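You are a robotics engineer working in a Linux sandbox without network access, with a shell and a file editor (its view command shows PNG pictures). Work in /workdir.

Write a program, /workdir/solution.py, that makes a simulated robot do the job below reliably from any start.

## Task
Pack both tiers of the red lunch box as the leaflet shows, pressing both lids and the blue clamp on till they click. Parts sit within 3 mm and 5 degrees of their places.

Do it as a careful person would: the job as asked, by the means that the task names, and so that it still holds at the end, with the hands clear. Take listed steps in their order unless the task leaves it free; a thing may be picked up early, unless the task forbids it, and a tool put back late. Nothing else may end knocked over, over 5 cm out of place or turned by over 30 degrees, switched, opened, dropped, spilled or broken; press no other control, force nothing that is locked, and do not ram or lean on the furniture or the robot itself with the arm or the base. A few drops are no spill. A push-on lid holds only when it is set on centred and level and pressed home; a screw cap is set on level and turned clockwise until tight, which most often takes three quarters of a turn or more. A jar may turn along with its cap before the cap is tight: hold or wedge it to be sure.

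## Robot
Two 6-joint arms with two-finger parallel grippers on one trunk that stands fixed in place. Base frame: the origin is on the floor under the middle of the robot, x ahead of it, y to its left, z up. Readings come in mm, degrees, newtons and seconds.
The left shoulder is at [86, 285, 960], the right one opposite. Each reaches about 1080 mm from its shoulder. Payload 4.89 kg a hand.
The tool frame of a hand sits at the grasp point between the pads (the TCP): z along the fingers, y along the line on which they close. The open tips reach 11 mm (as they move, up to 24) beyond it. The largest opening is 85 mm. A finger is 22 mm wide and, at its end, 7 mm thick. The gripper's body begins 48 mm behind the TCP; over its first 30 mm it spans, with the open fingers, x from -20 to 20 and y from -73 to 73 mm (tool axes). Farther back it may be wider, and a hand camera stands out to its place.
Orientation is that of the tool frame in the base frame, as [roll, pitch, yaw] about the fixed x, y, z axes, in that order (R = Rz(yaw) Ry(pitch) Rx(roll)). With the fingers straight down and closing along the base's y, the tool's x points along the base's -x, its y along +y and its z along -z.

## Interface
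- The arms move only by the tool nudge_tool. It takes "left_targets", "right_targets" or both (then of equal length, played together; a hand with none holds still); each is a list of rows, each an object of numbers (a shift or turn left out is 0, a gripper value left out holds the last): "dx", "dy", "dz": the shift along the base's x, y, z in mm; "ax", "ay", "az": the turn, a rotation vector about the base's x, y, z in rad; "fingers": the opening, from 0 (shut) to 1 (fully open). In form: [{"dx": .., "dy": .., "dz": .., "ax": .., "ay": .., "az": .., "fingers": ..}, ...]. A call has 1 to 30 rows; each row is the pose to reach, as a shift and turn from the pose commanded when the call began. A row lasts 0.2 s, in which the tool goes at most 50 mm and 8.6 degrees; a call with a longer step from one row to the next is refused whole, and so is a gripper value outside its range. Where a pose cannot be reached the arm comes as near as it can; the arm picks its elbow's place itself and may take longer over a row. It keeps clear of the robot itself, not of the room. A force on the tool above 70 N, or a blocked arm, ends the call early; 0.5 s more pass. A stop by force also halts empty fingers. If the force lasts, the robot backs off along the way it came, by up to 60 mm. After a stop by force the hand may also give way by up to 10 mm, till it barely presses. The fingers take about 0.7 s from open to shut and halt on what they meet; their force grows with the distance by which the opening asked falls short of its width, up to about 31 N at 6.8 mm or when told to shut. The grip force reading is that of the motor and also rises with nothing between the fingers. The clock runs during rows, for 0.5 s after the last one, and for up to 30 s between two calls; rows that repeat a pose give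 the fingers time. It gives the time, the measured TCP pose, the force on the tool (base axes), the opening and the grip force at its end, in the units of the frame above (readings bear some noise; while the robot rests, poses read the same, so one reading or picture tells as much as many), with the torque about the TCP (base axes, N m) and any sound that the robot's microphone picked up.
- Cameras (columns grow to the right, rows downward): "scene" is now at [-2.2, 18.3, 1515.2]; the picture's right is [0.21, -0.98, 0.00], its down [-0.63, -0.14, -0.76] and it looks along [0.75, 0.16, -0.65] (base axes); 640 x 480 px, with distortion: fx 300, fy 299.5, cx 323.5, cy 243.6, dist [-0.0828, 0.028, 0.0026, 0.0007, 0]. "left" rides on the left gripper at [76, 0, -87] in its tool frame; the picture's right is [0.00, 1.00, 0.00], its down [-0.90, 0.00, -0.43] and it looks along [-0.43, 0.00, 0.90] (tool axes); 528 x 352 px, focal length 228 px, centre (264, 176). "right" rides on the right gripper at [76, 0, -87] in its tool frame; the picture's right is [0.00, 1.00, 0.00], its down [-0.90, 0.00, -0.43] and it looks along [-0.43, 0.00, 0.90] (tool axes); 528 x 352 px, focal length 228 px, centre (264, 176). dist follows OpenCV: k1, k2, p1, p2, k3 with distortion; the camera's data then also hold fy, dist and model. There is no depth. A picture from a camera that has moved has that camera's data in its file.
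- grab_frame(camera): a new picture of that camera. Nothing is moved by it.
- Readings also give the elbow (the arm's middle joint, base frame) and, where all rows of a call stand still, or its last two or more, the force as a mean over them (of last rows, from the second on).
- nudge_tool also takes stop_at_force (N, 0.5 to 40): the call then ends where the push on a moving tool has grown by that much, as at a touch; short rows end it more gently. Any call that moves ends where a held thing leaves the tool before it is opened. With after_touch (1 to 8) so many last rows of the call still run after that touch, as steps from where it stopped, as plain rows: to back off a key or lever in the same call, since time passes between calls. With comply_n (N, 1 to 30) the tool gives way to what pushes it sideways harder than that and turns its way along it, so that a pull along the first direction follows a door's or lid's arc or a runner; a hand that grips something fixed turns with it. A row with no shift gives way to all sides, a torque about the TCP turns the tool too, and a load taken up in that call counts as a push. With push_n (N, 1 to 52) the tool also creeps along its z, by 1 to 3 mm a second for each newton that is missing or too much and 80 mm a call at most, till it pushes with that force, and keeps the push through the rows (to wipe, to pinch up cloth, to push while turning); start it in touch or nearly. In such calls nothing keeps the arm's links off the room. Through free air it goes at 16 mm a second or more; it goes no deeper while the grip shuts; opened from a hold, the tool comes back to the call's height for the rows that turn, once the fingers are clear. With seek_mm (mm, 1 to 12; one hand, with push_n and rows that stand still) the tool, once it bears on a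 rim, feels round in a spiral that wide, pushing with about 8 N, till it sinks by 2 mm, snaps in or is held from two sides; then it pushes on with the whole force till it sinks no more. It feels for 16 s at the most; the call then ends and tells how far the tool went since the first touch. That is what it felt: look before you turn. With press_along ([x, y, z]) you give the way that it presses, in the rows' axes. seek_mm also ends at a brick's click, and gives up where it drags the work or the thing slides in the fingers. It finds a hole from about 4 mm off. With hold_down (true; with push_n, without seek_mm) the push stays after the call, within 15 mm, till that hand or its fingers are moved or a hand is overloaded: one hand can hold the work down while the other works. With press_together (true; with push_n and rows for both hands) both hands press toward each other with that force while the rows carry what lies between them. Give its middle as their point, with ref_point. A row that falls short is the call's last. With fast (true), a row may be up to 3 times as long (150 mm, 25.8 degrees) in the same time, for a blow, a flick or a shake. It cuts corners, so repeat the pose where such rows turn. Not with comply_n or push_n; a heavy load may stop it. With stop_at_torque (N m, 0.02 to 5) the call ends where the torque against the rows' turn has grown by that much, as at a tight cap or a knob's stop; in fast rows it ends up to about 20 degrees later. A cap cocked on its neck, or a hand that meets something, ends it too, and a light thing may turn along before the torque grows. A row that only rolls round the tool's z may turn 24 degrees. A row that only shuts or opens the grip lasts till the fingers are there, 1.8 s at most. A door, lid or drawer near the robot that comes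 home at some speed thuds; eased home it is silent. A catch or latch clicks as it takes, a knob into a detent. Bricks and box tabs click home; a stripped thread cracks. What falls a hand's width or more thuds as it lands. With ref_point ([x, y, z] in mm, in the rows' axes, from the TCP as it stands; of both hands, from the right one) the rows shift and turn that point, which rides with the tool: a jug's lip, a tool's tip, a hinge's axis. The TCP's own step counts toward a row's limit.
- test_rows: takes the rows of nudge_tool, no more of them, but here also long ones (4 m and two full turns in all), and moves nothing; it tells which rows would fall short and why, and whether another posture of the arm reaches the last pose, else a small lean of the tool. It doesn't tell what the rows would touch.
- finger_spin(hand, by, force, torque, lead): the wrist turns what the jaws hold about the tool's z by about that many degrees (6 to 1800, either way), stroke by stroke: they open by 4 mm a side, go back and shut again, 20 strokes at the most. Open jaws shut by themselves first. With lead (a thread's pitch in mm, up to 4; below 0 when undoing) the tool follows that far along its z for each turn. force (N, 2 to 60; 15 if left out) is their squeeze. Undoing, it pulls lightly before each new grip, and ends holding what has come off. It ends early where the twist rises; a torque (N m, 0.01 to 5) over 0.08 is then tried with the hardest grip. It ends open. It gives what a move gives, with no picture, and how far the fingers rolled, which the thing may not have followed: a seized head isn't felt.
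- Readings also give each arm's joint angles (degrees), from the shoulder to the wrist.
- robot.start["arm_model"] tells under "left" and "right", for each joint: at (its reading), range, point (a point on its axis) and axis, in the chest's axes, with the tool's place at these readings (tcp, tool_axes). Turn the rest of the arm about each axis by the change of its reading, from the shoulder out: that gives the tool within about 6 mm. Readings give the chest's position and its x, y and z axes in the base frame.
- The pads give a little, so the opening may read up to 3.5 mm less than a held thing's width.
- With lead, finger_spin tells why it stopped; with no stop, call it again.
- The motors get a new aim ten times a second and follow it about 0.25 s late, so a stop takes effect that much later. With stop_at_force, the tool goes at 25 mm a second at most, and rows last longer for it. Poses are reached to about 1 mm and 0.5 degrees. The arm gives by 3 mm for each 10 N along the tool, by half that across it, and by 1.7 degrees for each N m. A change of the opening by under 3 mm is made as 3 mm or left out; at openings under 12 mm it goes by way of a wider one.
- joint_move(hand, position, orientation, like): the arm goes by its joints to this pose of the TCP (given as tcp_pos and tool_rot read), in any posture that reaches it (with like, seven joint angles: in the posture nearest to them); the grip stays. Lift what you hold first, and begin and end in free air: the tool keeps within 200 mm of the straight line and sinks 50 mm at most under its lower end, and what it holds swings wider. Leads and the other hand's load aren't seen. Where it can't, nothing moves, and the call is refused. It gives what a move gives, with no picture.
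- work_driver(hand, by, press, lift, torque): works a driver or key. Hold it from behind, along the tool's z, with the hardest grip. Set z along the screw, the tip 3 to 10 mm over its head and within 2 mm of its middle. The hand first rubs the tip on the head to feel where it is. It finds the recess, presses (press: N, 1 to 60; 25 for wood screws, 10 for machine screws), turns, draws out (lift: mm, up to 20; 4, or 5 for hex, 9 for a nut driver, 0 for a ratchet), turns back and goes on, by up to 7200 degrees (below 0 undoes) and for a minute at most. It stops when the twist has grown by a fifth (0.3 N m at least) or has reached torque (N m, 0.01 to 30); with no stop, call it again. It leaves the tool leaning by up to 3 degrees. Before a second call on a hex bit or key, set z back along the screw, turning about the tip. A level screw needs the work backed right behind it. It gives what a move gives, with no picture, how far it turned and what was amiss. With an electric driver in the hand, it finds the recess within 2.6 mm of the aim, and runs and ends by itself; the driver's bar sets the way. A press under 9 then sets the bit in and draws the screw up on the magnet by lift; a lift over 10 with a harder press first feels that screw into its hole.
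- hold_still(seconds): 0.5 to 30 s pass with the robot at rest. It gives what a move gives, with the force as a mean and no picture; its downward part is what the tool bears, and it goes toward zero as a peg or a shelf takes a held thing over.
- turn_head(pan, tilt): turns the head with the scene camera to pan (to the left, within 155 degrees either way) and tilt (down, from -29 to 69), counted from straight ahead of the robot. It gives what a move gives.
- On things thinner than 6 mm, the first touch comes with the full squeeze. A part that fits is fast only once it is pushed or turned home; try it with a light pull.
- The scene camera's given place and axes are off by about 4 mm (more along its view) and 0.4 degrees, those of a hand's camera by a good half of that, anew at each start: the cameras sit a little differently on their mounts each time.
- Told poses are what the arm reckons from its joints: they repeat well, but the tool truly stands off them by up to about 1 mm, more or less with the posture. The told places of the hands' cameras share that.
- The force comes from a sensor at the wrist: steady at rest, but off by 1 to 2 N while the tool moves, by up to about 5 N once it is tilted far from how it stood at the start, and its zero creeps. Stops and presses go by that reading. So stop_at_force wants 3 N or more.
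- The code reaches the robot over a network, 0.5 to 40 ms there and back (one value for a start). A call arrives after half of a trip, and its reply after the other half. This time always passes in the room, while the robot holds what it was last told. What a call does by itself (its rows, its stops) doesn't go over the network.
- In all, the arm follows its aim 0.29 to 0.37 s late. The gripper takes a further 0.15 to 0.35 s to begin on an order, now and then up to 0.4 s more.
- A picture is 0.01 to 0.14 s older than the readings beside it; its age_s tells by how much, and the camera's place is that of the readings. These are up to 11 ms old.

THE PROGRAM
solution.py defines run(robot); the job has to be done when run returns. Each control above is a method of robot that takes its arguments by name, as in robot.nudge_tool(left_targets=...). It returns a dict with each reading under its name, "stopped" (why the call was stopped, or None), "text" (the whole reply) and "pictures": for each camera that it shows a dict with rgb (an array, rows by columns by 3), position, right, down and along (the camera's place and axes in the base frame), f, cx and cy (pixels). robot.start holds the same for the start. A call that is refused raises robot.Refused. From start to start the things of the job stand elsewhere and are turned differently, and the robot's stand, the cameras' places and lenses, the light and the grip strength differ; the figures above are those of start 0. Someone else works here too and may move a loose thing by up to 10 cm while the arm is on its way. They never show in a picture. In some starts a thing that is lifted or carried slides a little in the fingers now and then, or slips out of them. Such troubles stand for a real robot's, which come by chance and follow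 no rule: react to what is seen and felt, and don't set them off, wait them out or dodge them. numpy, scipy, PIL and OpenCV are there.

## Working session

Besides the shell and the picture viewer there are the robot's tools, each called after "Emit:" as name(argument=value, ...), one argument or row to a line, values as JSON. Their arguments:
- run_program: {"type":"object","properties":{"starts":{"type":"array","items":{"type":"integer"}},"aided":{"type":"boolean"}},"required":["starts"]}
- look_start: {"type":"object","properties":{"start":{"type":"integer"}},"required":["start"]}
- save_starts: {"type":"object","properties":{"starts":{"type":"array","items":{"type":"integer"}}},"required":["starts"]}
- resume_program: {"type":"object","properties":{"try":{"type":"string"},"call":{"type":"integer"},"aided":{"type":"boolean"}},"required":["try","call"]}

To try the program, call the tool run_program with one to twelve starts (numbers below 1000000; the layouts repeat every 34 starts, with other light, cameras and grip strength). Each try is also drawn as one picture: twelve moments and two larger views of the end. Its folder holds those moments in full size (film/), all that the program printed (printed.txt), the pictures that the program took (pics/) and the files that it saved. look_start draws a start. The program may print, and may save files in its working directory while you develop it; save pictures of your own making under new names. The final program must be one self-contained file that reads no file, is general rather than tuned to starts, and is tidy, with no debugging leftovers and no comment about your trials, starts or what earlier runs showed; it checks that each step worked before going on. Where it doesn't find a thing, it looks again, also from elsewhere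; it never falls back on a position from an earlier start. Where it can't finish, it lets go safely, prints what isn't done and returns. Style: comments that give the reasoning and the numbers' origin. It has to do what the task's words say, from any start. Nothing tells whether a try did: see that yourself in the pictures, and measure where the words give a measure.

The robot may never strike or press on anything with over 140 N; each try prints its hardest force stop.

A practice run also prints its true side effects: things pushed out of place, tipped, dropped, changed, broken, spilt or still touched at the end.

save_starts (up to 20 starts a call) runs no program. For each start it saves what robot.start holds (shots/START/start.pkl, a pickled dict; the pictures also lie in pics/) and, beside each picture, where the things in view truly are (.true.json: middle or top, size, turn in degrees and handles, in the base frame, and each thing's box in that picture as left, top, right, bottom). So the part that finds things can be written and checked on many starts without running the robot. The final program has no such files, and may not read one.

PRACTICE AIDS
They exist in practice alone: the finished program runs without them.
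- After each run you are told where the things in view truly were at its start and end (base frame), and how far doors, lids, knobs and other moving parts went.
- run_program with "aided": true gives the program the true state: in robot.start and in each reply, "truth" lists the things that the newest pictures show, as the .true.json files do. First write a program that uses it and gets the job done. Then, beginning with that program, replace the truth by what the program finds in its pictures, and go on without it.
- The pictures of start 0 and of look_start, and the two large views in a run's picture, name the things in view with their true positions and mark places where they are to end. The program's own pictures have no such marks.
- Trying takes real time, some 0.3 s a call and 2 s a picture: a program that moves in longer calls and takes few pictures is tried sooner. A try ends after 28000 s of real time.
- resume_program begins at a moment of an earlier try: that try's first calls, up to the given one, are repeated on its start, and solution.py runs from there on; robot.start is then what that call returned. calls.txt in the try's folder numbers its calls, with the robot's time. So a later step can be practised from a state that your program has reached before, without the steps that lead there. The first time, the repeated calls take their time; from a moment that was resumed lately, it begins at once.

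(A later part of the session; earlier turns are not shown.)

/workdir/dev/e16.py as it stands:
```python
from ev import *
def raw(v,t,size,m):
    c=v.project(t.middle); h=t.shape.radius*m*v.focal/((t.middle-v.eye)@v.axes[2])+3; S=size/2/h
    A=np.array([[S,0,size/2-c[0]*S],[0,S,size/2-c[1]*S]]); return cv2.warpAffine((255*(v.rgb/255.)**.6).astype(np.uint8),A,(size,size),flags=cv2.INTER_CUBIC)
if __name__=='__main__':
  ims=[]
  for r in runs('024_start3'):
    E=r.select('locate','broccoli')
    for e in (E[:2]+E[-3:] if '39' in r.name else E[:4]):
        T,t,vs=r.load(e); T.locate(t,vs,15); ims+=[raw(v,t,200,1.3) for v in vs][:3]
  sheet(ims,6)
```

Emit:
run_program(
  starts=[102,106,107,109,110,118,103,104],
  aided=true,
)

```text
start 102: the program ran to its end; ended at 2486 s after 1317 calls; force stops 0; side effects: none; picture: runs/031_start102/film.png
truly, at the start (base frame, mm): lunch box middle [755.0, 228.0, 753.0], turned -175.0 degrees; box divider middle [579.0, 204.0, 747.0], turned -176.0 degrees; side dish tier middle [723.0, 380.0, 753.0], turned -1.0 degrees; rice roll middle [730.0, -286.0, 745.0], turned -9.0 degrees; rice roll middle [951.0, 115.0, 745.0], turned 38.0 degrees; rice roll middle [885.0, -261.0, 745.0], turned 135.0 degrees; sesame toast finger middle [689.0, 107.0, 746.0], turned 60.0 degrees; sesame toast finger middle [732.0, -66.0, 752.0], turned -127.0 degrees; salad cup middle [916.0, 242.0, 743.0], turned -135.0 degrees; stew cup middle [675.0, 9.0, 755.0], turned -78.0 degrees; omelette slice middle [880.0, 139.0, 740.0], turned 11.0 degrees; omelette slice middle [587.0, -143.0, 742.0], turned 82.0 degrees; small sausage middle [854.0, -108.0, 751.0], turned 169.0 degrees; small sausage middle [987.0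, -218.0, 739.0], turned 43.0 degrees; cherry tomato middle [593.0, -211.0, 741.0], turned -22.0 degrees; cherry tomato middle [710.0, -169.0, 753.0], turned -171.0 degrees
truly, at the end (base frame, mm): lunch box middle [757.0, 229.0, 753.0], turned -175.0 degrees; side dish tier middle [757.0, 229.0, 808.0], turned 5.0 degrees; sealing lid middle [757.0, 229.0, 781.0], turned -175.0 degrees; lunch box lid middle [757.0, 229.0, 836.0], turned 5.0 degrees; lid clamp middle [757.0, 229.0, 803.0], turned 5.0 degrees
[1316] >> The lunch box is packed and closed.

start 106: the program ran to its end; ended at 2339 s after 1190 calls; force stops 0; side effects: none; picture: runs/031_start106/film.png
truly, at the start (base frame, mm): lunch box middle [756.0, 77.0, 753.0], turned -90.0 degrees; box divider middle [643.0, 266.0, 747.0], turned -33.0 degrees; side dish tier middle [826.0, 297.0, 753.0], turned 12.0 degrees; rice roll middle [590.0, -34.0, 745.0], turned -1.0 degrees; rice roll middle [600.0, -383.0, 745.0], turned 60.0 degrees; rice roll middle [955.0, -256.0, 752.0], turned -89.0 degrees; sesame toast finger middle [742.0, -367.0, 748.0], turned -16.0 degrees; sesame toast finger middle [614.0, -138.0, 746.0], turned -147.0 degrees; salad cup middle [755.0, -176.0, 755.0], turned 102.0 degrees; stew cup middle [807.0, -365.0, 750.0], turned 174.0 degrees; omelette slice middle [590.0, 38.0, 742.0], turned 68.0 degrees; omelette slice middle [666.0, -268.0, 754.0], turned 21.0 degrees; small sausage middle [779.0, -100.0, 751.0], turned 56.0 degrees; small sausage middle [921.0, 122.0, 739.0], turned 9.0 degrees; cherry tomato middle [867.0, 42.0, 741.0], turned -164.0 degrees; cherry tomato middle [920.0, -324.0, 753.0], turned -128.0 degrees
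truly, at the end (base frame, mm): lunch box middle [758.0, 77.0, 753.0], turned -89.0 degrees; side dish tier middle [757.0, 77.0, 808.0], turned -89.0 degrees; sealing lid middle [758.0, 77.0, 781.0], turned 91.0 degrees; lunch box lid middle [757.0, 77.0, 836.0], turned -90.0 degrees; lid clamp middle [758.0, 77.0, 803.0], turned 90.0 degrees
[1189] >> The lunch box is packed and closed.

start 107: the program ran to its end; ended at 1989 s after 1009 calls; force stops 0; side effects: none; picture: runs/031_start107/film.png
truly, at the start (base frame, mm): lunch box middle [839.0, 143.0, 753.0], turned 179.0 degrees; box divider middle [620.0, 205.0, 747.0], turned -174.0 degrees; side dish tier middle [783.0, 353.0, 753.0], turned 129.0 degrees; rice roll middle [683.0, 197.0, 745.0], turned -114.0 degrees; rice roll middle [962.0, -221.0, 746.0], turned 24.0 degrees; rice roll middle [720.0, -200.0, 757.0], turned -92.0 degrees; sesame toast finger middle [633.0, 49.0, 745.0], turned -26.0 degrees; sesame toast finger middle [725.0, -322.0, 740.0], turned -67.0 degrees; salad cup middle [882.0, 29.0, 751.0], turned 170.0 degrees; stew cup middle [806.0, -333.0, 743.0], turned 1.0 degrees; omelette slice middle [818.0, -82.0, 754.0], turned 20.0 degrees; omelette slice middle [656.0, -281.0, 754.0], turned 144.0 degrees; small sausage middle [618.0, -203.0, 751.0], turned -147.0 degrees; small sausage middle [842.0, -264.0, 751.0], turned 0.0 degrees; cherry tomato middle [582.0, -288.0, 741.0], turned 37.0 degrees; cherry tomato middle [628.0, -74.0, 753.0], turned 16.0 degrees
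truly, at the end (base frame, mm): lunch box middle [841.0, 144.0, 753.0], turned 179.0 degrees; side dish tier middle [841.0, 144.0, 808.0], turned 179.0 degrees; sealing lid middle [841.0, 144.0, 781.0], turned 179.0 degrees; lunch box lid middle [841.0, 144.0, 836.0], turned -1.0 degrees; lid clamp middle [841.0, 144.0, 803.0], turned 179.0 degrees
[1008] >> The lunch box is packed and closed.

start 109: the program ran to its end; ended at 2168 s after 1087 calls; force stops 0; side effects: none; picture: runs/031_start109/film.png
truly, at the start (base frame, mm): lunch box middle [759.0, 107.0, 753.0], turned 105.0 degrees; box divider middle [943.0, 169.0, 747.0], turned 153.0 degrees; side dish tier middle [810.0, 296.0, 753.0], turned -3.0 degrees; rice roll middle [679.0, -109.0, 757.0], turned 95.0 degrees; rice roll middle [595.0, -309.0, 745.0], turned -179.0 degrees; rice roll middle [751.0, -90.0, 757.0], turned -109.0 degrees; sesame toast finger middle [782.0, -214.0, 752.0], turned -55.0 degrees; sesame toast finger middle [762.0, -387.0, 740.0], turned -49.0 degrees; salad cup middle [915.0, -200.0, 755.0], turned 3.0 degrees; stew cup middle [660.0, -343.0, 755.0], turned -16.0 degrees; omelette slice middle [854.0, -242.0, 754.0], turned 109.0 degrees; omelette slice middle [800.0, -6.0, 740.0], turned 12.0 degrees; small sausage middle [831.0, -310.0, 751.0], turned -164.0 degrees; small sausage middle [935.0, -289.0, 746.0], turned -155.0 degrees; cherry tomato middle [593.0, -47.0, 741.0], turned 35.0 degrees; cherry tomato middle [877.0, -382.0, 742.0], turned 109.0 degrees
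truly, at the end (base frame, mm): lunch box middle [760.0, 106.0, 753.0], turned 105.0 degrees; side dish tier middle [760.0, 107.0, 808.0], turned -75.0 degrees; sealing lid middle [760.0, 106.0, 781.0], turned 105.0 degrees; lunch box lid middle [760.0, 107.0, 836.0], turned -75.0 degrees; lid clamp middle [760.0, 106.0, 803.0], turned -74.0 degrees
[1086] >> The lunch box is packed and closed.

start 110: the program ran to its end; ended at 2216 s after 1136 calls; force stops 0; side effects: none; picture: runs/031_start110/film.png
truly, at the start (base frame, mm): lunch box middle [776.0, 193.0, 753.0], turned -69.0 degrees; box divider middle [927.0, 283.0, 747.0], turned -83.0 degrees; side dish tier middle [758.0, 436.0, 753.0], turned -5.0 degrees; rice roll middle [767.0, 28.0, 757.0], turned -106.0 degrees; rice roll middle [619.0, 219.0, 745.0], turned -65.0 degrees; rice roll middle [657.0, -96.0, 757.0], turned -19.0 degrees; sesame toast finger middle [673.0, -300.0, 740.0], turned 83.0 degrees; sesame toast finger middle [612.0, -190.0, 741.0], turned -18.0 degrees; salad cup middle [934.0, -120.0, 755.0], turned 114.0 degrees; stew cup middle [636.0, 100.0, 743.0], turned -173.0 degrees; omelette slice middle [806.0, -33.0, 754.0], turned 166.0 degrees; omelette slice middle [632.0, 309.0, 742.0], turned -46.0 degrees; small sausage middle [936.0, -266.0, 746.0], turned -71.0 degrees; small sausage middle [928.0, -18.0, 751.0], turned 116.0 degrees; cherry tomato middle [840.0, 27.0, 753.0], turned 87.0 degrees; cherry tomato middle [770.0, -182.0, 753.0], turned -34.0 degrees
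truly, at the end (base frame, mm): lunch box middle [777.0, 193.0, 753.0], turned -69.0 degrees; side dish tier middle [777.0, 192.0, 808.0], turned 111.0 degrees; sealing lid middle [777.0, 193.0, 781.0], turned 111.0 degrees; lunch box lid middle [777.0, 192.0, 836.0], turned 111.0 degrees; lid clamp middle [777.0, 193.0, 803.0], turned -69.0 degrees
[1135] >> The lunch box is packed and closed.

start 118: the program ran to its end; ended at 2015 s after 1029 calls; force stops 0; side effects: none; picture: runs/031_start118/film.png
truly, at the start (base frame, mm): lunch box middle [730.0, 121.0, 753.0], turned 0.0 degrees; box divider middle [611.0, 276.0, 747.0], turned 176.0 degrees; side dish tier middle [781.0, 283.0, 753.0], turned 2.0 degrees; rice roll middle [707.0, -358.0, 749.0], turned 17.0 degrees; rice roll middle [736.0, 23.0, 746.0], turned -96.0 degrees; rice roll middle [803.0, -359.0, 745.0], turned 71.0 degrees; sesame toast finger middle [876.0, -241.0, 752.0], turned 86.0 degrees; sesame toast finger middle [713.0, -76.0, 752.0], turned -109.0 degrees; salad cup middle [959.0, -63.0, 751.0], turned -67.0 degrees; stew cup middle [907.0, 43.0, 743.0], turned -96.0 degrees; omelette slice middle [616.0, -178.0, 748.0], turned 127.0 degrees; omelette slice middle [677.0, 9.0, 740.0], turned 160.0 degrees; small sausage middle [630.0, -374.0, 739.0], turned 145.0 degrees; small sausage middle [794.0, -278.0, 751.0], turned 114.0 degrees; cherry tomato middle [585.0, 50.0, 741.0], turned -101.0 degrees; cherry tomato middle [931.0, -202.0, 753.0], turned 103.0 degrees
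truly, at the end (base frame, mm): lunch box middle [731.0, 121.0, 753.0], turned 0.0 degrees; side dish tier middle [731.0, 121.0, 808.0], turned 0.0 degrees; sealing lid middle [731.0, 121.0, 781.0], turned -179.0 degrees; lunch box lid middle [731.0, 121.0, 836.0], turned -179.0 degrees; lid clamp middle [731.0, 121.0, 803.0], turned 0.0 degrees
[1028] >> The lunch box is packed and closed.

start 103: the program ran to its end; ended at 2547 s after 1313 calls; force stops 0; side effects: bx tomato broken; picture: runs/031_start103/film.png
truly, at the start (base frame, mm): lunch box middle [776.0, 144.0, 753.0], turned -94.0 degrees; box divider middle [657.0, 274.0, 747.0], turned 19.0 degrees; side dish tier middle [801.0, 335.0, 753.0], turned -4.0 degrees; rice roll middle [653.0, 72.0, 745.0], turned -70.0 degrees; rice roll middle [843.0, -230.0, 757.0], turned -137.0 degrees; rice roll middle [680.0, -23.0, 757.0], turned -58.0 degrees; sesame toast finger middle [640.0, -354.0, 740.0], turned 114.0 degrees; sesame toast finger middle [719.0, -363.0, 740.0], turned -26.0 degrees; salad cup middle [719.0, -150.0, 755.0], turned -2.0 degrees; stew cup middle [812.0, 2.0, 755.0], turned -17.0 degrees; omelette slice middle [689.0, -238.0, 754.0], turned -42.0 degrees; omelette slice middle [968.0, 200.0, 742.0], turned 3.0 degrees; small sausage middle [919.0, 108.0, 739.0], turned 143.0 degrees; small sausage middle [831.0, -348.0, 739.0], turned 135.0 degrees; cherry tomato middle [868.0, 42.0, 741.0], turned 83.0 degrees; cherry tomato middle [680.0, -354.0, 741.0], turned 180.0 degrees
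truly, at the end (base frame, mm): lunch box middle [778.0, 143.0, 753.0], turned -93.0 degrees; side dish tier middle [778.0, 143.0, 808.0], turned -93.0 degrees; sealing lid middle [778.0, 143.0, 781.0], turned 87.0 degrees; lunch box lid middle [778.0, 143.0, 836.0], turned 87.0 degrees; lid clamp middle [778.0, 143.0, 803.0], turned -93.0 degrees
[1312] >> The lunch box is packed and closed.

start 104: the program ran to its end; ended at 1987 s after 1017 calls; force stops 0; side effects: none; picture: runs/031_start104/film.png
truly, at the start (base frame, mm): lunch box middle [774.0, 193.0, 753.0], turned -95.0 degrees; box divider middle [678.0, 362.0, 747.0], turned 21.0 degrees; side dish tier middle [803.0, 396.0, 753.0], turned 106.0 degrees; rice roll middle [921.0, 187.0, 745.0], turned -88.0 degrees; rice roll middle [799.0, 28.0, 757.0], turned 56.0 degrees; rice roll middle [702.0, -288.0, 745.0], turned -31.0 degrees; sesame toast finger middle [778.0, -300.0, 740.0], turned 108.0 degrees; sesame toast finger middle [630.0, -125.0, 752.0], turned 51.0 degrees; salad cup middle [656.0, 166.0, 743.0], turned -108.0 degrees; stew cup middle [929.0, -152.0, 751.0], turned 129.0 degrees; omelette slice middle [597.0, 97.0, 742.0], turned -9.0 degrees; omelette slice middle [964.0, 268.0, 742.0], turned 86.0 degrees; small sausage middle [905.0, 25.0, 751.0], turned -68.0 degrees; small sausage middle [596.0, -253.0, 739.0], turned 89.0 degrees; cherry tomato middle [595.0, -182.0, 741.0], turned -66.0 degrees; cherry tomato middle [871.0, -225.0, 753.0], turned 82.0 degrees
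truly, at the end (base frame, mm): lunch box middle [771.0, 195.0, 753.0], turned -95.0 degrees; side dish tier middle [771.0, 195.0, 808.0], turned -95.0 degrees; sealing lid middle [771.0, 195.0, 781.0], turned -95.0 degrees; lunch box lid middle [771.0, 195.0, 836.0], turned 86.0 degrees; lid clamp middle [771.0, 195.0, 803.0], turned 86.0 degrees
[1016] >> The lunch box is packed and closed.
```

```bash
cd /workdir/dev; cat lg.py; python lg.py 031_start103; ls ../runs/031_start103
```

```text
"""compact log: lg.py RUN [from to]"""
import sys,glob,re
for d in sorted(glob.glob(f'/workdir/runs/{sys.argv[1]}*')):
    L=open(d+'/log.txt').read().splitlines(); print('==',d.split('/')[-1]); 
    lo,hi=(int(sys.argv[2]),int(sys.argv[3])) if len(sys.argv)>3 else (0,1e9)
    if len(sys.argv)>3:
        for l in L:
            m=re.match(r'\[(\d+)\]',l)
            if not m or lo<=int(m[1])<=hi: print(re.sub(' +',' ',l)[:175])
        continue
    line=''; last=None; n=0
    def flush():
        global line,last,n
        if line:
            print(line[:330])
        line=''
    for l in L:
        l=re.sub(' +',' ',l)
        m=re.match(r'\[(\d+)\] ?(.*)',l)
        if not m: flush(); print(l[:160]); continue
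        c,t=m[1],m[2]
        if t.startswith('MOVE'):
            flush(); k=re.match(r'MOVE (.*) (left|right) -> (.*) c([\d.]+) g\S+ w(\d+) lean (\S+) tilt (\S+)',t)
            line=f"{c} {k[1][:5]} {k[2][0]}{'>' if k[3]=='place' else '~'} c{float(k[4]):.0f} w{k[5]}"+(f" L{k[6]}" if k[6]!='0>0' else '')+(f" T{k[7]}" if k[7]!='0>0' else '')
        elif t.startswith('feel'): line+='.'
        elif t.startswith('press'): line+=' P'+('+' if 'True' in t else '-')
        elif t.startswith('stop'): line+=' '+t
        elif t.startswith('close') and ('False' in t or t.count('/')>2): line+=' '+t[:70]
        elif t.startswith('check'):
            k=re.match(r'check (.*) (ok|OFF) (\[.*?\]) turn (\S+) ?(.*)',t); 
            tr=re.search(r'TRUE \[ ?(\S+) (\S+) .*tilt (\d+)',k[5])
            line+=f" {k[2]}"+(f" {k[1][:4]}{k[3]}t{k[4]}" if k[2]=='OFF' else '')+(f" ({tr[1]},{tr[2]},t{tr[3]})" if tr else '')
        elif t.startswith('>>'): line+=' >>'+t[3:].replace('Trying again: ','').replace('; the commanded pose is now the measured one','')[:75]
        elif t.startswith('! None'): line+=' !left' if 'left the tool' in t else ' !'+t[7:60]
        elif t.startswith('!') and 'snap' not in t: line+=' '+t[:20]
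        elif t.startswith('END'): flush(); print(t)
    flush()
== 031_start103
 stop 9.8 above; F [ 0.6 0.2 -0.6] T [ 59.9 -50.1 -10.2] stop 9.6 above; F [ 0.7 0.1 -0.5] T [ -0.2 -120.1 -29.8]
69 divid l> c0 w3. P+ ok (0.,0.8,t0)
118 rice  l> c2 w52 ok (0.9,-0.5,t0)
157 rice  l> c1 w52 ok (0.7,-0.,t0)
199 rice  r> c2 w52 !left ok (0.6,0.4,t0)
249 toast r> c2 w53 ok (0.3,0.9,t0)
293 toast r~ c4 w24
325 toast l> c3 w53 ok (-0.5,0.8,t0)
365 white l> c0 w6 P+
403 upper l> c0 w3 >>the upper tier does not sit in the hand as it should.
428 upper l> c0 w3 P+ ok
465 salad l> c0 w45 ok (-0.9,-0.1,t0)
499 stew  l> c0 w45 ok (-0.1,-1.,t0)
535 omele l~ c4 w40 L20>20
564 omele l> c2 w40 ok (0.2,-0.3,t0)
599 omele l> c5 w40 ok (0.4,-0.4,t0)
636 sausa l> c5 w44 L10>10 ok (-0.4,-0.2,t0)
673 sausa r> c4 w44 ok (-1.2,0.1,t0)
710 brocc l> c7 w24 ok
751 brocc r~ c6 w24 L32>30 T62>0
783 brocc l> c7 w24 ok
823 tomat l> c7 w24 ok (-1.,0.,t0)
861 tomat r> c6 w24 !left close w23.8 False 25.9/0.1 21.9/0.0 21.9/0.0 21.9/0.0 21.3/0.1 21.3/0. >>the fingers missed the tomato.
911 tomat r> c6 w24 close w23.8 False 26.7/0.1 21.6/0.1 21.6/0.0 21.6/0.1 21.6/0.0 20.8/0. >>the fingers missed the tomato.
962 tomat r> c7 w24 close w23.8 True 21.9/1.3 22.4/0.5 22.4/0.4 21.9/1.5 OFF toma[-0.2 -3.3 -0.1]t0.0 (-0.1,-2.2,t77)
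1003 tomat r~ c10 w24 >>the fingers met something beside the tomato. OFF toma[ 0.2 -2.8 -0.1]t0.0 (0.9,-2.1,t77)
1018 tomat l~ c13 w24 close w23.8 True 21.9/1.3 22.4/0.4 22.4/0.4 21.9/1.4
1063 tomat l> c8 w24 OFF toma[ 0.1 -3.9 -0.1]t0.0 (-0.1,-2.2,t77)
1092 tomat l~ c13 w24
1123 tomat l> c8 w24 close w23.8 True 21.9/1.0 22.4/0.4 22.7/0.1 21.9/1.1 OFF toma[-0.2 -3.6 -0.1]t0.0 (-0.2,-1.2,t77)
1164 tomat l~ c10 w24 close w23.8 True 21.9/1.1 22.4/0.1 21.9/1.3
1201 tomat l> c8 w24 close w23.8 True 21.9/1.0 22.4/0.1 22.4/0.0 21.9/0.9 ok (-0.4,2.8,t77)
1248 red l l> c0 w26 P+
1285 clamp l> c6 w8 L20>20 P+ >>The lunch box is packed and closed.
END 2547.3 pics 209 real 1124 cpu 193
calls.txt
events.pkl
film
film.png
log.txt
pics
printed.txt
solution.py
```

```bash
cd /workdir/dev; python lg.py 031_start103 845 975; sed -n 866,892p ../runs/031_start103/calls.txt | cut -c1-200
```

```text
== 031_start103
[845] let go at bottom 63.9 F [-0.8 -0.5 1.2] opening 22.7>26.8
[854] follow upper tier s0.71 moved [-0.2 0.2 0. ] -0.19 err [0.5 0.4 0.2] yaw -0.2 tilt 0/0
[854] locate tomato r15 True at [744.6 202.7 804.5] s0.40 moved 0.5 err [ 0.6 -0.3 0.5] yaw 0.0 tilt 0/0 
[854] check tomato ok [-0.2 -0. -0.1] turn 0.0 TRUE [-1. 0. -0.] tilt 0
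[861] locate tomato r15 True at [ 680.3 -353. 740.8] s0.53 moved 2.1 err [ 0.3 1. -0.2] yaw 0.0 tilt 0/77 
[861] MOVE tomato right -> place c6.2 g0.3 w24 lean 0>0 tilt 0>0
[868] ! None stopped in row 7 (right hand): the held thing left the tool; the commanded pose is now the measured one
[904] close w23.8 False 25.9/0.1 21.9/0.0 21.9/0.0 21.9/0.0 21.3/0.1 21.3/0.1 21.3/0.1
[904] let go at bottom 0.0 F [-0.3 -1.1 -0.8] opening 25.9>39.8
[906] >> Trying again: the fingers missed the tomato.
[911] locate tomato r15 True at [ 679.6 -350.3 740.8] s0.47 moved 2.5 err [ 0.6 2.7 -0.2] yaw 0.0 tilt 0/77 
[911] MOVE tomato right -> place c6.2 g0.3 w24 lean 0>0 tilt 0>0
[953] close w23.8 False 26.7/0.1 21.6/0.1 21.6/0.0 21.6/0.1 21.6/0.0 20.8/0.1 20.8/0.0
[953] let go at bottom 0.0 F [ 0.1 -1.4 -1.5] opening 26.7>39.8
[955] >> Trying again: the fingers missed the tomato.
[962] locate tomato r15 True at [ 679.9 -347.5 740.8] s0.46 moved 2.6 err [-0.1 2.5 -0.2] yaw 0.0 tilt 0/77 
[962] MOVE tomato right -> place c6.7 g0.3 w24 lean 0>0 tilt 0>0
866 1703.7 s nudge_tool
867 1705.9 s nudge_tool
868 1707.9 s nudge_tool
869 1710.7 s nudge_tool
870 1711.7 s hold_still
871 1712.8 s hold_still
872 1713.8 s hold_still
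873 1714.8 s hold_still
874 1716.5 s nudge_tool
875 1719.7 s nudge_tool
876 1720.7 s hold_still
877 1721.7 s hold_still
878 1722.8 s hold_still
879 1723.8 s hold_still
880 1725.4 s nudge_tool
881 1728.4 s nudge_tool
882 1729.5 s hold_still
883 1730.5 s hold_still
884 1731.5 s hold_still
885 1732.6 s hold_still
886 1734.4 s nudge_tool
887 1737.6 s nudge_tool
888 1738.6 s hold_still
889 1739.7 s hold_still
890 1740.7 s hold_still
891 1741.7 s hold_still
892 1743.3 s nudge_tool
```

```bash
cd /workdir/dev; python lg.py 031_start103 975 1245 | grep -v follow | cut -c1-150; cat e23.py; python e23.py tomato 031_start103:861 031_start103:962 031_start103:1003 031_start103:1063
```

```text
== 031_start103
[985] close w23.8 True 21.9/1.3 22.4/0.5 22.4/0.4 21.9/1.5
[994] let go at bottom 64.1 F [ 0.1 -0.6 -0.7] opening 21.9>26.8
[1003] locate tomato r15 True at [735.6 92.4 804.5] s0.34 moved 3.5 err [-0.4 0.4 0.5] yaw 0.0 tilt 0/77 
[1003] check tomato OFF [-0.2 -3.3 -0.1] turn 0.0 TRUE [-0.1 -2.2 -0. ] tilt 77
[1003] MOVE tomato right -> [660. 152. 740.8] c10.1 g1.4 w24 lean 0>0 tilt 0>0
[1010] >> Trying again: the fingers met something beside the tomato.
[1018] locate tomato r15 True at [735.9 91.3 804.5] s0.30 moved 1.4 err [-0.1 0.3 0.5] yaw 0.0 tilt 0/77 
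[1018] check tomato OFF [ 0.2 -2.8 -0.1] turn 0.0 TRUE [ 0.9 -2.1 -0. ] tilt 77
[1018] MOVE tomato left -> [660. 152. 740.8] c13.2 g0.7 w24 lean 0>0 tilt 0>0
[1043] close w23.8 True 21.9/1.3 22.4/0.4 22.4/0.4 21.9/1.4
[1053] let go at bottom 0.2 F [-0.3 1.1 1.8] opening 21.9>39.8
[1063] locate tomato r15 True at [661.7 150.4 740.8] s0.53 moved 2.5 err [ 1.7 -1.6 -0.2] yaw 0.0 tilt 0/77 
[1063] MOVE tomato left -> place c8.4 g0.3 w24 lean 0>0 tilt 0>0
[1074] close w23.8 True 21.9/0.9 21.9/0.9
[1083] let go at bottom 64.2 F [-0.5 0.1 -0.2] opening 21.9>26.8
[1092] locate tomato r15 True at [733.7 90.8 804.5] s0.39 moved 4.6 err [-1.3 -0.2 0.5] yaw 0.0 tilt 0/77 
[1092] check tomato OFF [ 0.1 -3.9 -0.1] turn 0.0 TRUE [-0.1 -2.2 -0. ] tilt 77
[1092] MOVE tomato left -> [660. 152. 740.8] c13.1 g0.7 w24 lean 0>0 tilt 0>0
[1103] close w23.8 True 22.4/0.9 22.4/0.7
[1113] let go at bottom -0.4 F [-0.9 -1. 0.4] opening 21.9>39.8
[1123] locate tomato r15 True at [664. 149.1 740.8] s0.52 moved 4.1 err [ 2. -1.9 -0.2] yaw 0.0 tilt 0/77 
[1123] MOVE tomato left -> place c8.5 g0.3 w24 lean 0>0 tilt 0>0
[1146] close w23.8 True 21.9/1.0 22.4/0.4 22.7/0.1 21.9/1.1
[1155] let go at bottom 63.3 F [-0.6 -0.4 0.3] opening 21.9>27.8
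[1164] locate tomato r15 True at [734. 91.3 804.5] s0.44 moved 4.3 err [-2. 0.3 0.5] yaw 0.0 tilt 0/77 
[1164] check tomato OFF [-0.2 -3.6 -0.1] turn 0.0 TRUE [-0.2 -1.2 -0. ] tilt 77
[1164] MOVE tomato left -> [660. 152. 740.8] c10.3 g0.7 w24 lean 0>0 tilt 0>0
[1181] close w23.8 True 21.9/1.1 22.4/0.1 21.9/1.3
[1191] let go at bottom 0.4 F [-0.6 0.1 1.6] opening 21.9>39.8
[1201] locate tomato r15 True at [660.2 152.4 740.8] s0.50 moved 0.8 err [-1.8 1.4 -0.2] yaw 0.0 tilt 0/77 
[1201] MOVE tomato left -> place c8.4 g0.3 w24 lean 0>0 tilt 0>0
[1224] close w23.8 True 21.9/1.0 22.4/0.1 22.4/0.0 21.9/0.9
[1233] let go at bottom 63.8 F [ 0.3 0.2 -1.5] opening 21.9>26.8
[1242] locate tomato r15 True at [738.1 91.4 804.5] s0.41 moved 0.8 err [-1.9 0.4 0.5] yaw 0.0 tilt 0/77 
[1242] check tomato ok [-0.8 0.5 -0.1] turn 0.0 TRUE [-0.4 2.8 -0. ] tilt 77
from e16 import *
ims=[]
def show(run,name,call,m=1.5,S=210,both=True):
    r=Run(run); e=[e for e in r.select('locate',name) if e['call']==call][0]
    T,t,vs=r.load(e); b=t.middle; T.locate(t,vs,15); tr=true(e,t); print(run,call,'belief',b,'found',t.middle,'true',tr and (tr['centre'],tr['tilt']),round(t.score,2),[ (o.shape.name,o.middle.round()) for o in T.without(t) if length(o.middle-t.middle)<45])
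    for v in (vs*3)[:3]: ims.append(raw(v,t,S,m)); ims.append(crop(v,t,T.things,S,m))
if __name__=='__main__':
    for a in sys.argv[2:]:
        run,call=a.split(':'); show(run,sys.argv[1],int(call))
    sheet(ims,6)
031_start103 861 belief [ 678.54 -354.02  740.79] found [ 680.33 -352.98  740.78] true ([680.0, -354.0, 741.0], 77) 0.53 []
031_start103 962 belief [ 679.76 -350.16  740.79] found [ 679.91 -347.51  740.79] true ([680.0, -350.0, 741.0], 77) 0.46 []
031_start103 1003 belief [739.06  92.32 804.89] found [735.6   92.44 804.49] true ([736.0, 92.0, 804.0], 77) 0.34 [('stew cup', array([775.,  87., 808.]))]
031_start103 1063 belief [659.87 152.05 741.01] found [661.75 150.42 740.79] true ([660.0, 152.0, 741.0], 77) 0.53 []
```

```bash
cd /workdir; cat src/b_shapes.py
```

```text
# -------------------------------------------------------------------- shapes

class Shape:
    """A rigid part: convex solids, and the edges that a camera can see of them.

    The solids are given standing on z = 0 with their length along x; the part's own
    frame sits in their middle.  `outline` replaces the solids where their edges
    would not be the visible ones, and `lines` adds loops as (points, facing).
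    """

    def __init__(self, name, colour, solids, outline=None, lines=(), form='flat'):
        self.name, self.colour, self.form = name, colour, form
        corners = np.vstack(solids)
        self.half = np.ptp(corners, axis=0) / 2
        middle = Z * self.half[2]
        self.radius = np.linalg.norm(corners - middle, axis=1).max()
        self.corners = (corners - middle)[ConvexHull(corners).vertices]
        self.outline = [points - middle for points in outline or solids]
        self.planes = [hull_planes(points - middle) for points in solids]
        spacing = float(np.clip(self.radius / 20, 1.5, 6))
        self.edges = np.vstack([hull_edges(points, spacing) for points in self.outline]
                               + [loop_edges(loop - middle, spacing, facing) for loop, facing in lines])
        self.skin = np.vstack([skin(points - middle, 2 if self.radius < 150 else 5) for points in solids])
        self.sparse = self.skin[np.random.default_rng(0).permutation(len(self.skin))[:150]]


def lying(points, height):
    """Lays a body that was built along z down along x, its axis at this height."""
    return points[:, ::-1] + Z * height


def cushion(size, radius):
    """A block with all edges rounded."""
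    fan = unit(np.array([v for v in itertools.product((0, 1), repeat=3) if any(v)], float))
    octant = np.array(size) / 2 - radius + radius * fan
    return np.vstack([octant * signs for signs in block(*[(-1, 1)] * 3)]) + Z * size[2] / 2


def arc(radius, height, start):
    """The profile of a squashed ball, from this latitude up."""
    return [(radius * np.cos(a), height / 2 * (1 + np.sin(a))) for a in np.radians(np.arange(start, 83, 16.4))]


def roll_section(x, inset=0.0):
    """A section through a rice roll: a superellipse, 32.4 wide and 30.8 high with the grains."""
    around = np.linspace(0, 2 * np.pi, 24, endpoint=False)
    y, z = (np.sign(value) * np.abs(value) ** 0.76 for value in (np.cos(around), np.sin(around)))
    return np.c_[np.full(24, x), (16.2 - inset) * y, 15.4 + (15.4 - inset) * z]


def cup(name, colour):
    return Shape(name, colour, [lathed([(18.8, 0), (23, 27)], 24)],        # with its flutes
                 outline=[lathed([(18.3, 0), (22.4, 27)], 24)], form='round')


# Sizes as measured with the hand cameras and by touch.
BOX = Shape('lunch box', 'red',
            wall(3, 0, 46) + [slab(166, 98, 9, 0, 4)]
            + [block((x - 2, x + 2), (52 * s, 55.5 * s), (10, 40)) for x in (-17, 17) for s in (-1, 1)],
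            outline=[np.vstack([slab(172, 104, 12, 1.7, 46), rounded(169, 101, 10.5, 0)])],
            lines=[(rounded(166, 98, 9, 46), Z)])
DIVIDER = Shape('divider', 'green',
                [block((-46.2, 46.2), (-1.45, 1.45), (0, 34.2))]
                + [block((46.2 * s, 48.3 * s), (-6.9, 6.9), (0, 34.2)) for s in (-1, 1)])
INNER_LID = Shape('white lid', 'white',
                  wall(6.5, 7, 21) + [slab(165, 97, 8.5, 0, 2.5), block((-30, 30), (-3, 3), (2.5, 15))],
                  outline=[slab(172, 104, 12, 7, 21)], lines=[(rounded(159, 91, 5.5, 21), Z)])
TIER = Shape('upper tier', 'black', wall(3, 7, 46) + [slab(158, 90, 5, 0, 8.7)],
             outline=[slab(172, 104, 12, 7, 45.5)], lines=[(rounded(166, 98, 9, 45.5), Z)])
LID = Shape('red lid', 'red',
            [slab(172, 104, 12, 7, 9.7), slab(165, 97, 8.5, 0, 7)]
            + [slab(52, 26, 8, 9.7, 21.5, x) for x in (-42.5, 42.5)],
            outline=[slab(172, 104, 12, 7, 9.7)])
CLAMP = Shape('clamp', 'blue',
              [block((-55.5, 55.5), (-14, 14), (92.5, 95)), block((-25, 25), (-4, 4), (95, 115))]
              + [block((53 * s, 55.5 * s), (-14, 14), (0, 92.5)) for s in (-1, 1)])
ROLL = Shape('rice roll', 'rice',
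             [np.vstack([roll_section(s * x, inset) for s in (-1, 1) for x, inset in ((21, 0), (26, 3.9))])],
             lines=[(roll_section(x), None) for x in (-8.7, 8.7)], form='long')
TOAST = Shape('toast finger', 'toast', [block((-26, 26), (-11.4, 11.4), (0, 19.4))], form='long')
OMELETTE = Shape('omelette slice', 'yellow', [cushion((40.3, 20.3, 24.2), 5)], form='long')
SAUSAGE = Shape('sausage', 'sausage',
                [lying(lathed([(r, s * x) for r, x in ((8.8, 14.2), (7.6, 18), (4.8, 20.9), (1.5, 22))
                               for s in (-1, 1)], 16), 8.8)], form='long')
SALAD, STEW = cup('salad cup', 'salad'), cup('stew cup', 'orange')
TOMATO = Shape('tomato', 'tomato', [lathed(arc(11.9, 22, -82))], form='round')
BROCCOLI = Shape('broccoli', 'green', [lathed([(6.3, 0), (11, 9.7)] + arc(11.9, 24.4, 0))], form='round')
BOARD = Shape('board', 'wood', [slab(320, 310, 15, 0, 12)], outline=[slab(320, 310, 15, 11.8, 12)])
# An A3 sheet that leans back by 30 degrees, toward +y.
LEAFLET = Shape('leaflet', 'white',
                [block((-210, 210), (0, 1), (-148.5, 148.5)) @ turn(X * 30) + Z * 129])

# All rolls are strewn with black sesame in the same pattern, and all toast with white.
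SESAME = {shape: np.array([(x, y, shape.half[2]) for x, y in seeds]) for shape, seeds in (
    (ROLL, ((-19.6, -5.6), (-18.2, 5.8), (-16.2, -3.2), (-11.8, 3.2), (11.6, 4.4), (13, 1.8), (16.8, 2.6),
            (18, -5), (18.8, 4.6))),
    (TOAST, ((-22.8, -0.2), (-21, -8.2), (-20.6, 6.2), (-17.8, -1.6), (-14.2, 2), (-13.6, 6.6), (-12.6, -8.2),
             (-9.8, -1.2), (-9.2, 4.6), (-4.8, -2), (-2.2, 7.4), (0.6, 3), (2.4, -5.8), (6.2, 1.4), (8.6, -8.2),
             (12.6, -1), (13.2, -7), (15.4, 9), (16.4, -3), (18, 5.6), (21.6, -7.2), (22.2, 2.2))))}

# Ranges of hue, saturation and brightness, in a picture that is balanced on the
# grey table and scaled so that the table's brightness is 1.
COLOURS = {
    'table': ((-60, 300), (0, 0.13), (0.5, 1.35)),
    'white': ((-60, 300), (0, 0.2), (1.17, 9)),
    'black': ((-60, 300), (0, 0.45), (0, 0.42)),
    'red': ((-12, 10), (0.45, 1), (0.2, 9)),
    'tomato': ((-8, 10), (0.5, 1), (0.5, 9)),
    'sausage': ((7.5, 19), (0.35, 0.78), (0.45, 9)),
    'orange': ((10, 31), (0.55, 1), (0.3, 9)),
    'wood': ((27, 44), (0.2, 0.62), (0.4, 9)),
    'yellow': ((38, 52), (0.56, 1), (0.5, 9)),
    'green': ((70, 160), (0.22, 1), (0.12, 9)),
    'blue': ((205, 245), (0.28, 1), (0.12, 9)),
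}
# Colours that may be taken for one another.
LOOK_ALIKES = ({'red', 'tomato', 'sausage', 'orange'}, {'orange', 'toast', 'yellow', 'salad'},
               {'green', 'salad'}, {'white', 'black', 'rice'}, {'rice', 'salad'})


class Thing:
    """One thing on the table: a shape and where it is believed to be."""

    def __init__(self, shape, place):
        self.shape, self.pose = shape, place
        self.score = 0.0     # how well the pictures bear the pose out, 0 to 1
        self.packed = shape is BOX      # whether it goes along with the box
        self.level = TABLE              # the height of its bottom, if it is packed
        self.origin = None              # where it was last picked up
        self.mishaps = 0                # how often moving it went wrong

    @property
    def middle(self):
        return self.pose[:3, 3]

    @property
    def tilt(self):
        return angle(self.pose[:3, 2], Z)

    def corners(self):
        return moved(self.pose, self.shape.corners)

    def cloud(self):
        return moved(self.pose, self.shape.skin[:, :3])

    def covers(self, points, margin=0):
        """Which points lie over its rectangular footprint."""
        local = moved(inverse(self.pose), points)
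        return (np.abs(local[..., :2]) < self.shape.half[:2] + margin).all(-1)


# ------------------------------------------------------------------- gripper

def tip_reach(opening):
    """How far the tips reach beyond the TCP: they swing on links of 57.5 mm."""
    return np.sqrt(57.5 ** 2 - (opening / 2 - 5.7) ** 2) - 33


def hand_blocks(opening):
    """The hand as blocks (x0, x1, y0, y1, z0, z1) in the tool frame, mirrored in y.
    The outline was measured from the other hand's camera."""
    gap, tip = opening / 2, tip_reach(opening)
    return np.array([
        (-11, 11, gap, gap + 7, tip - 38, tip),                   # pad
        (-7.5, 7.5, gap + 7, gap + 13.5, tip - 38, tip - 6.5),    # its backing
        (-15, 15, gap, gap + 15.5, tip - 47, tip - 38),           # knuckle
        (-14, 14, gap, gap + 24, tip - 47, tip - 42),
        (-18, 18, gap, gap + 35, tip - 62, tip - 45),             # outer link
        (-20, 20, 0, max(gap + 42, 66), -105, tip - 60),
        (-20, 20, 0, 40, -105, -48),                              # palm
        (-39, 39, 0, 42, -200, -98),                              # body
        (-58, -30, 0, 18, -130, -83),                             # housing
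        (30, 94, 0, 16, -130, -78),                               # camera on its stalk
        (-62, 62, 0, 62, -305, -180)])                            # wrist
```

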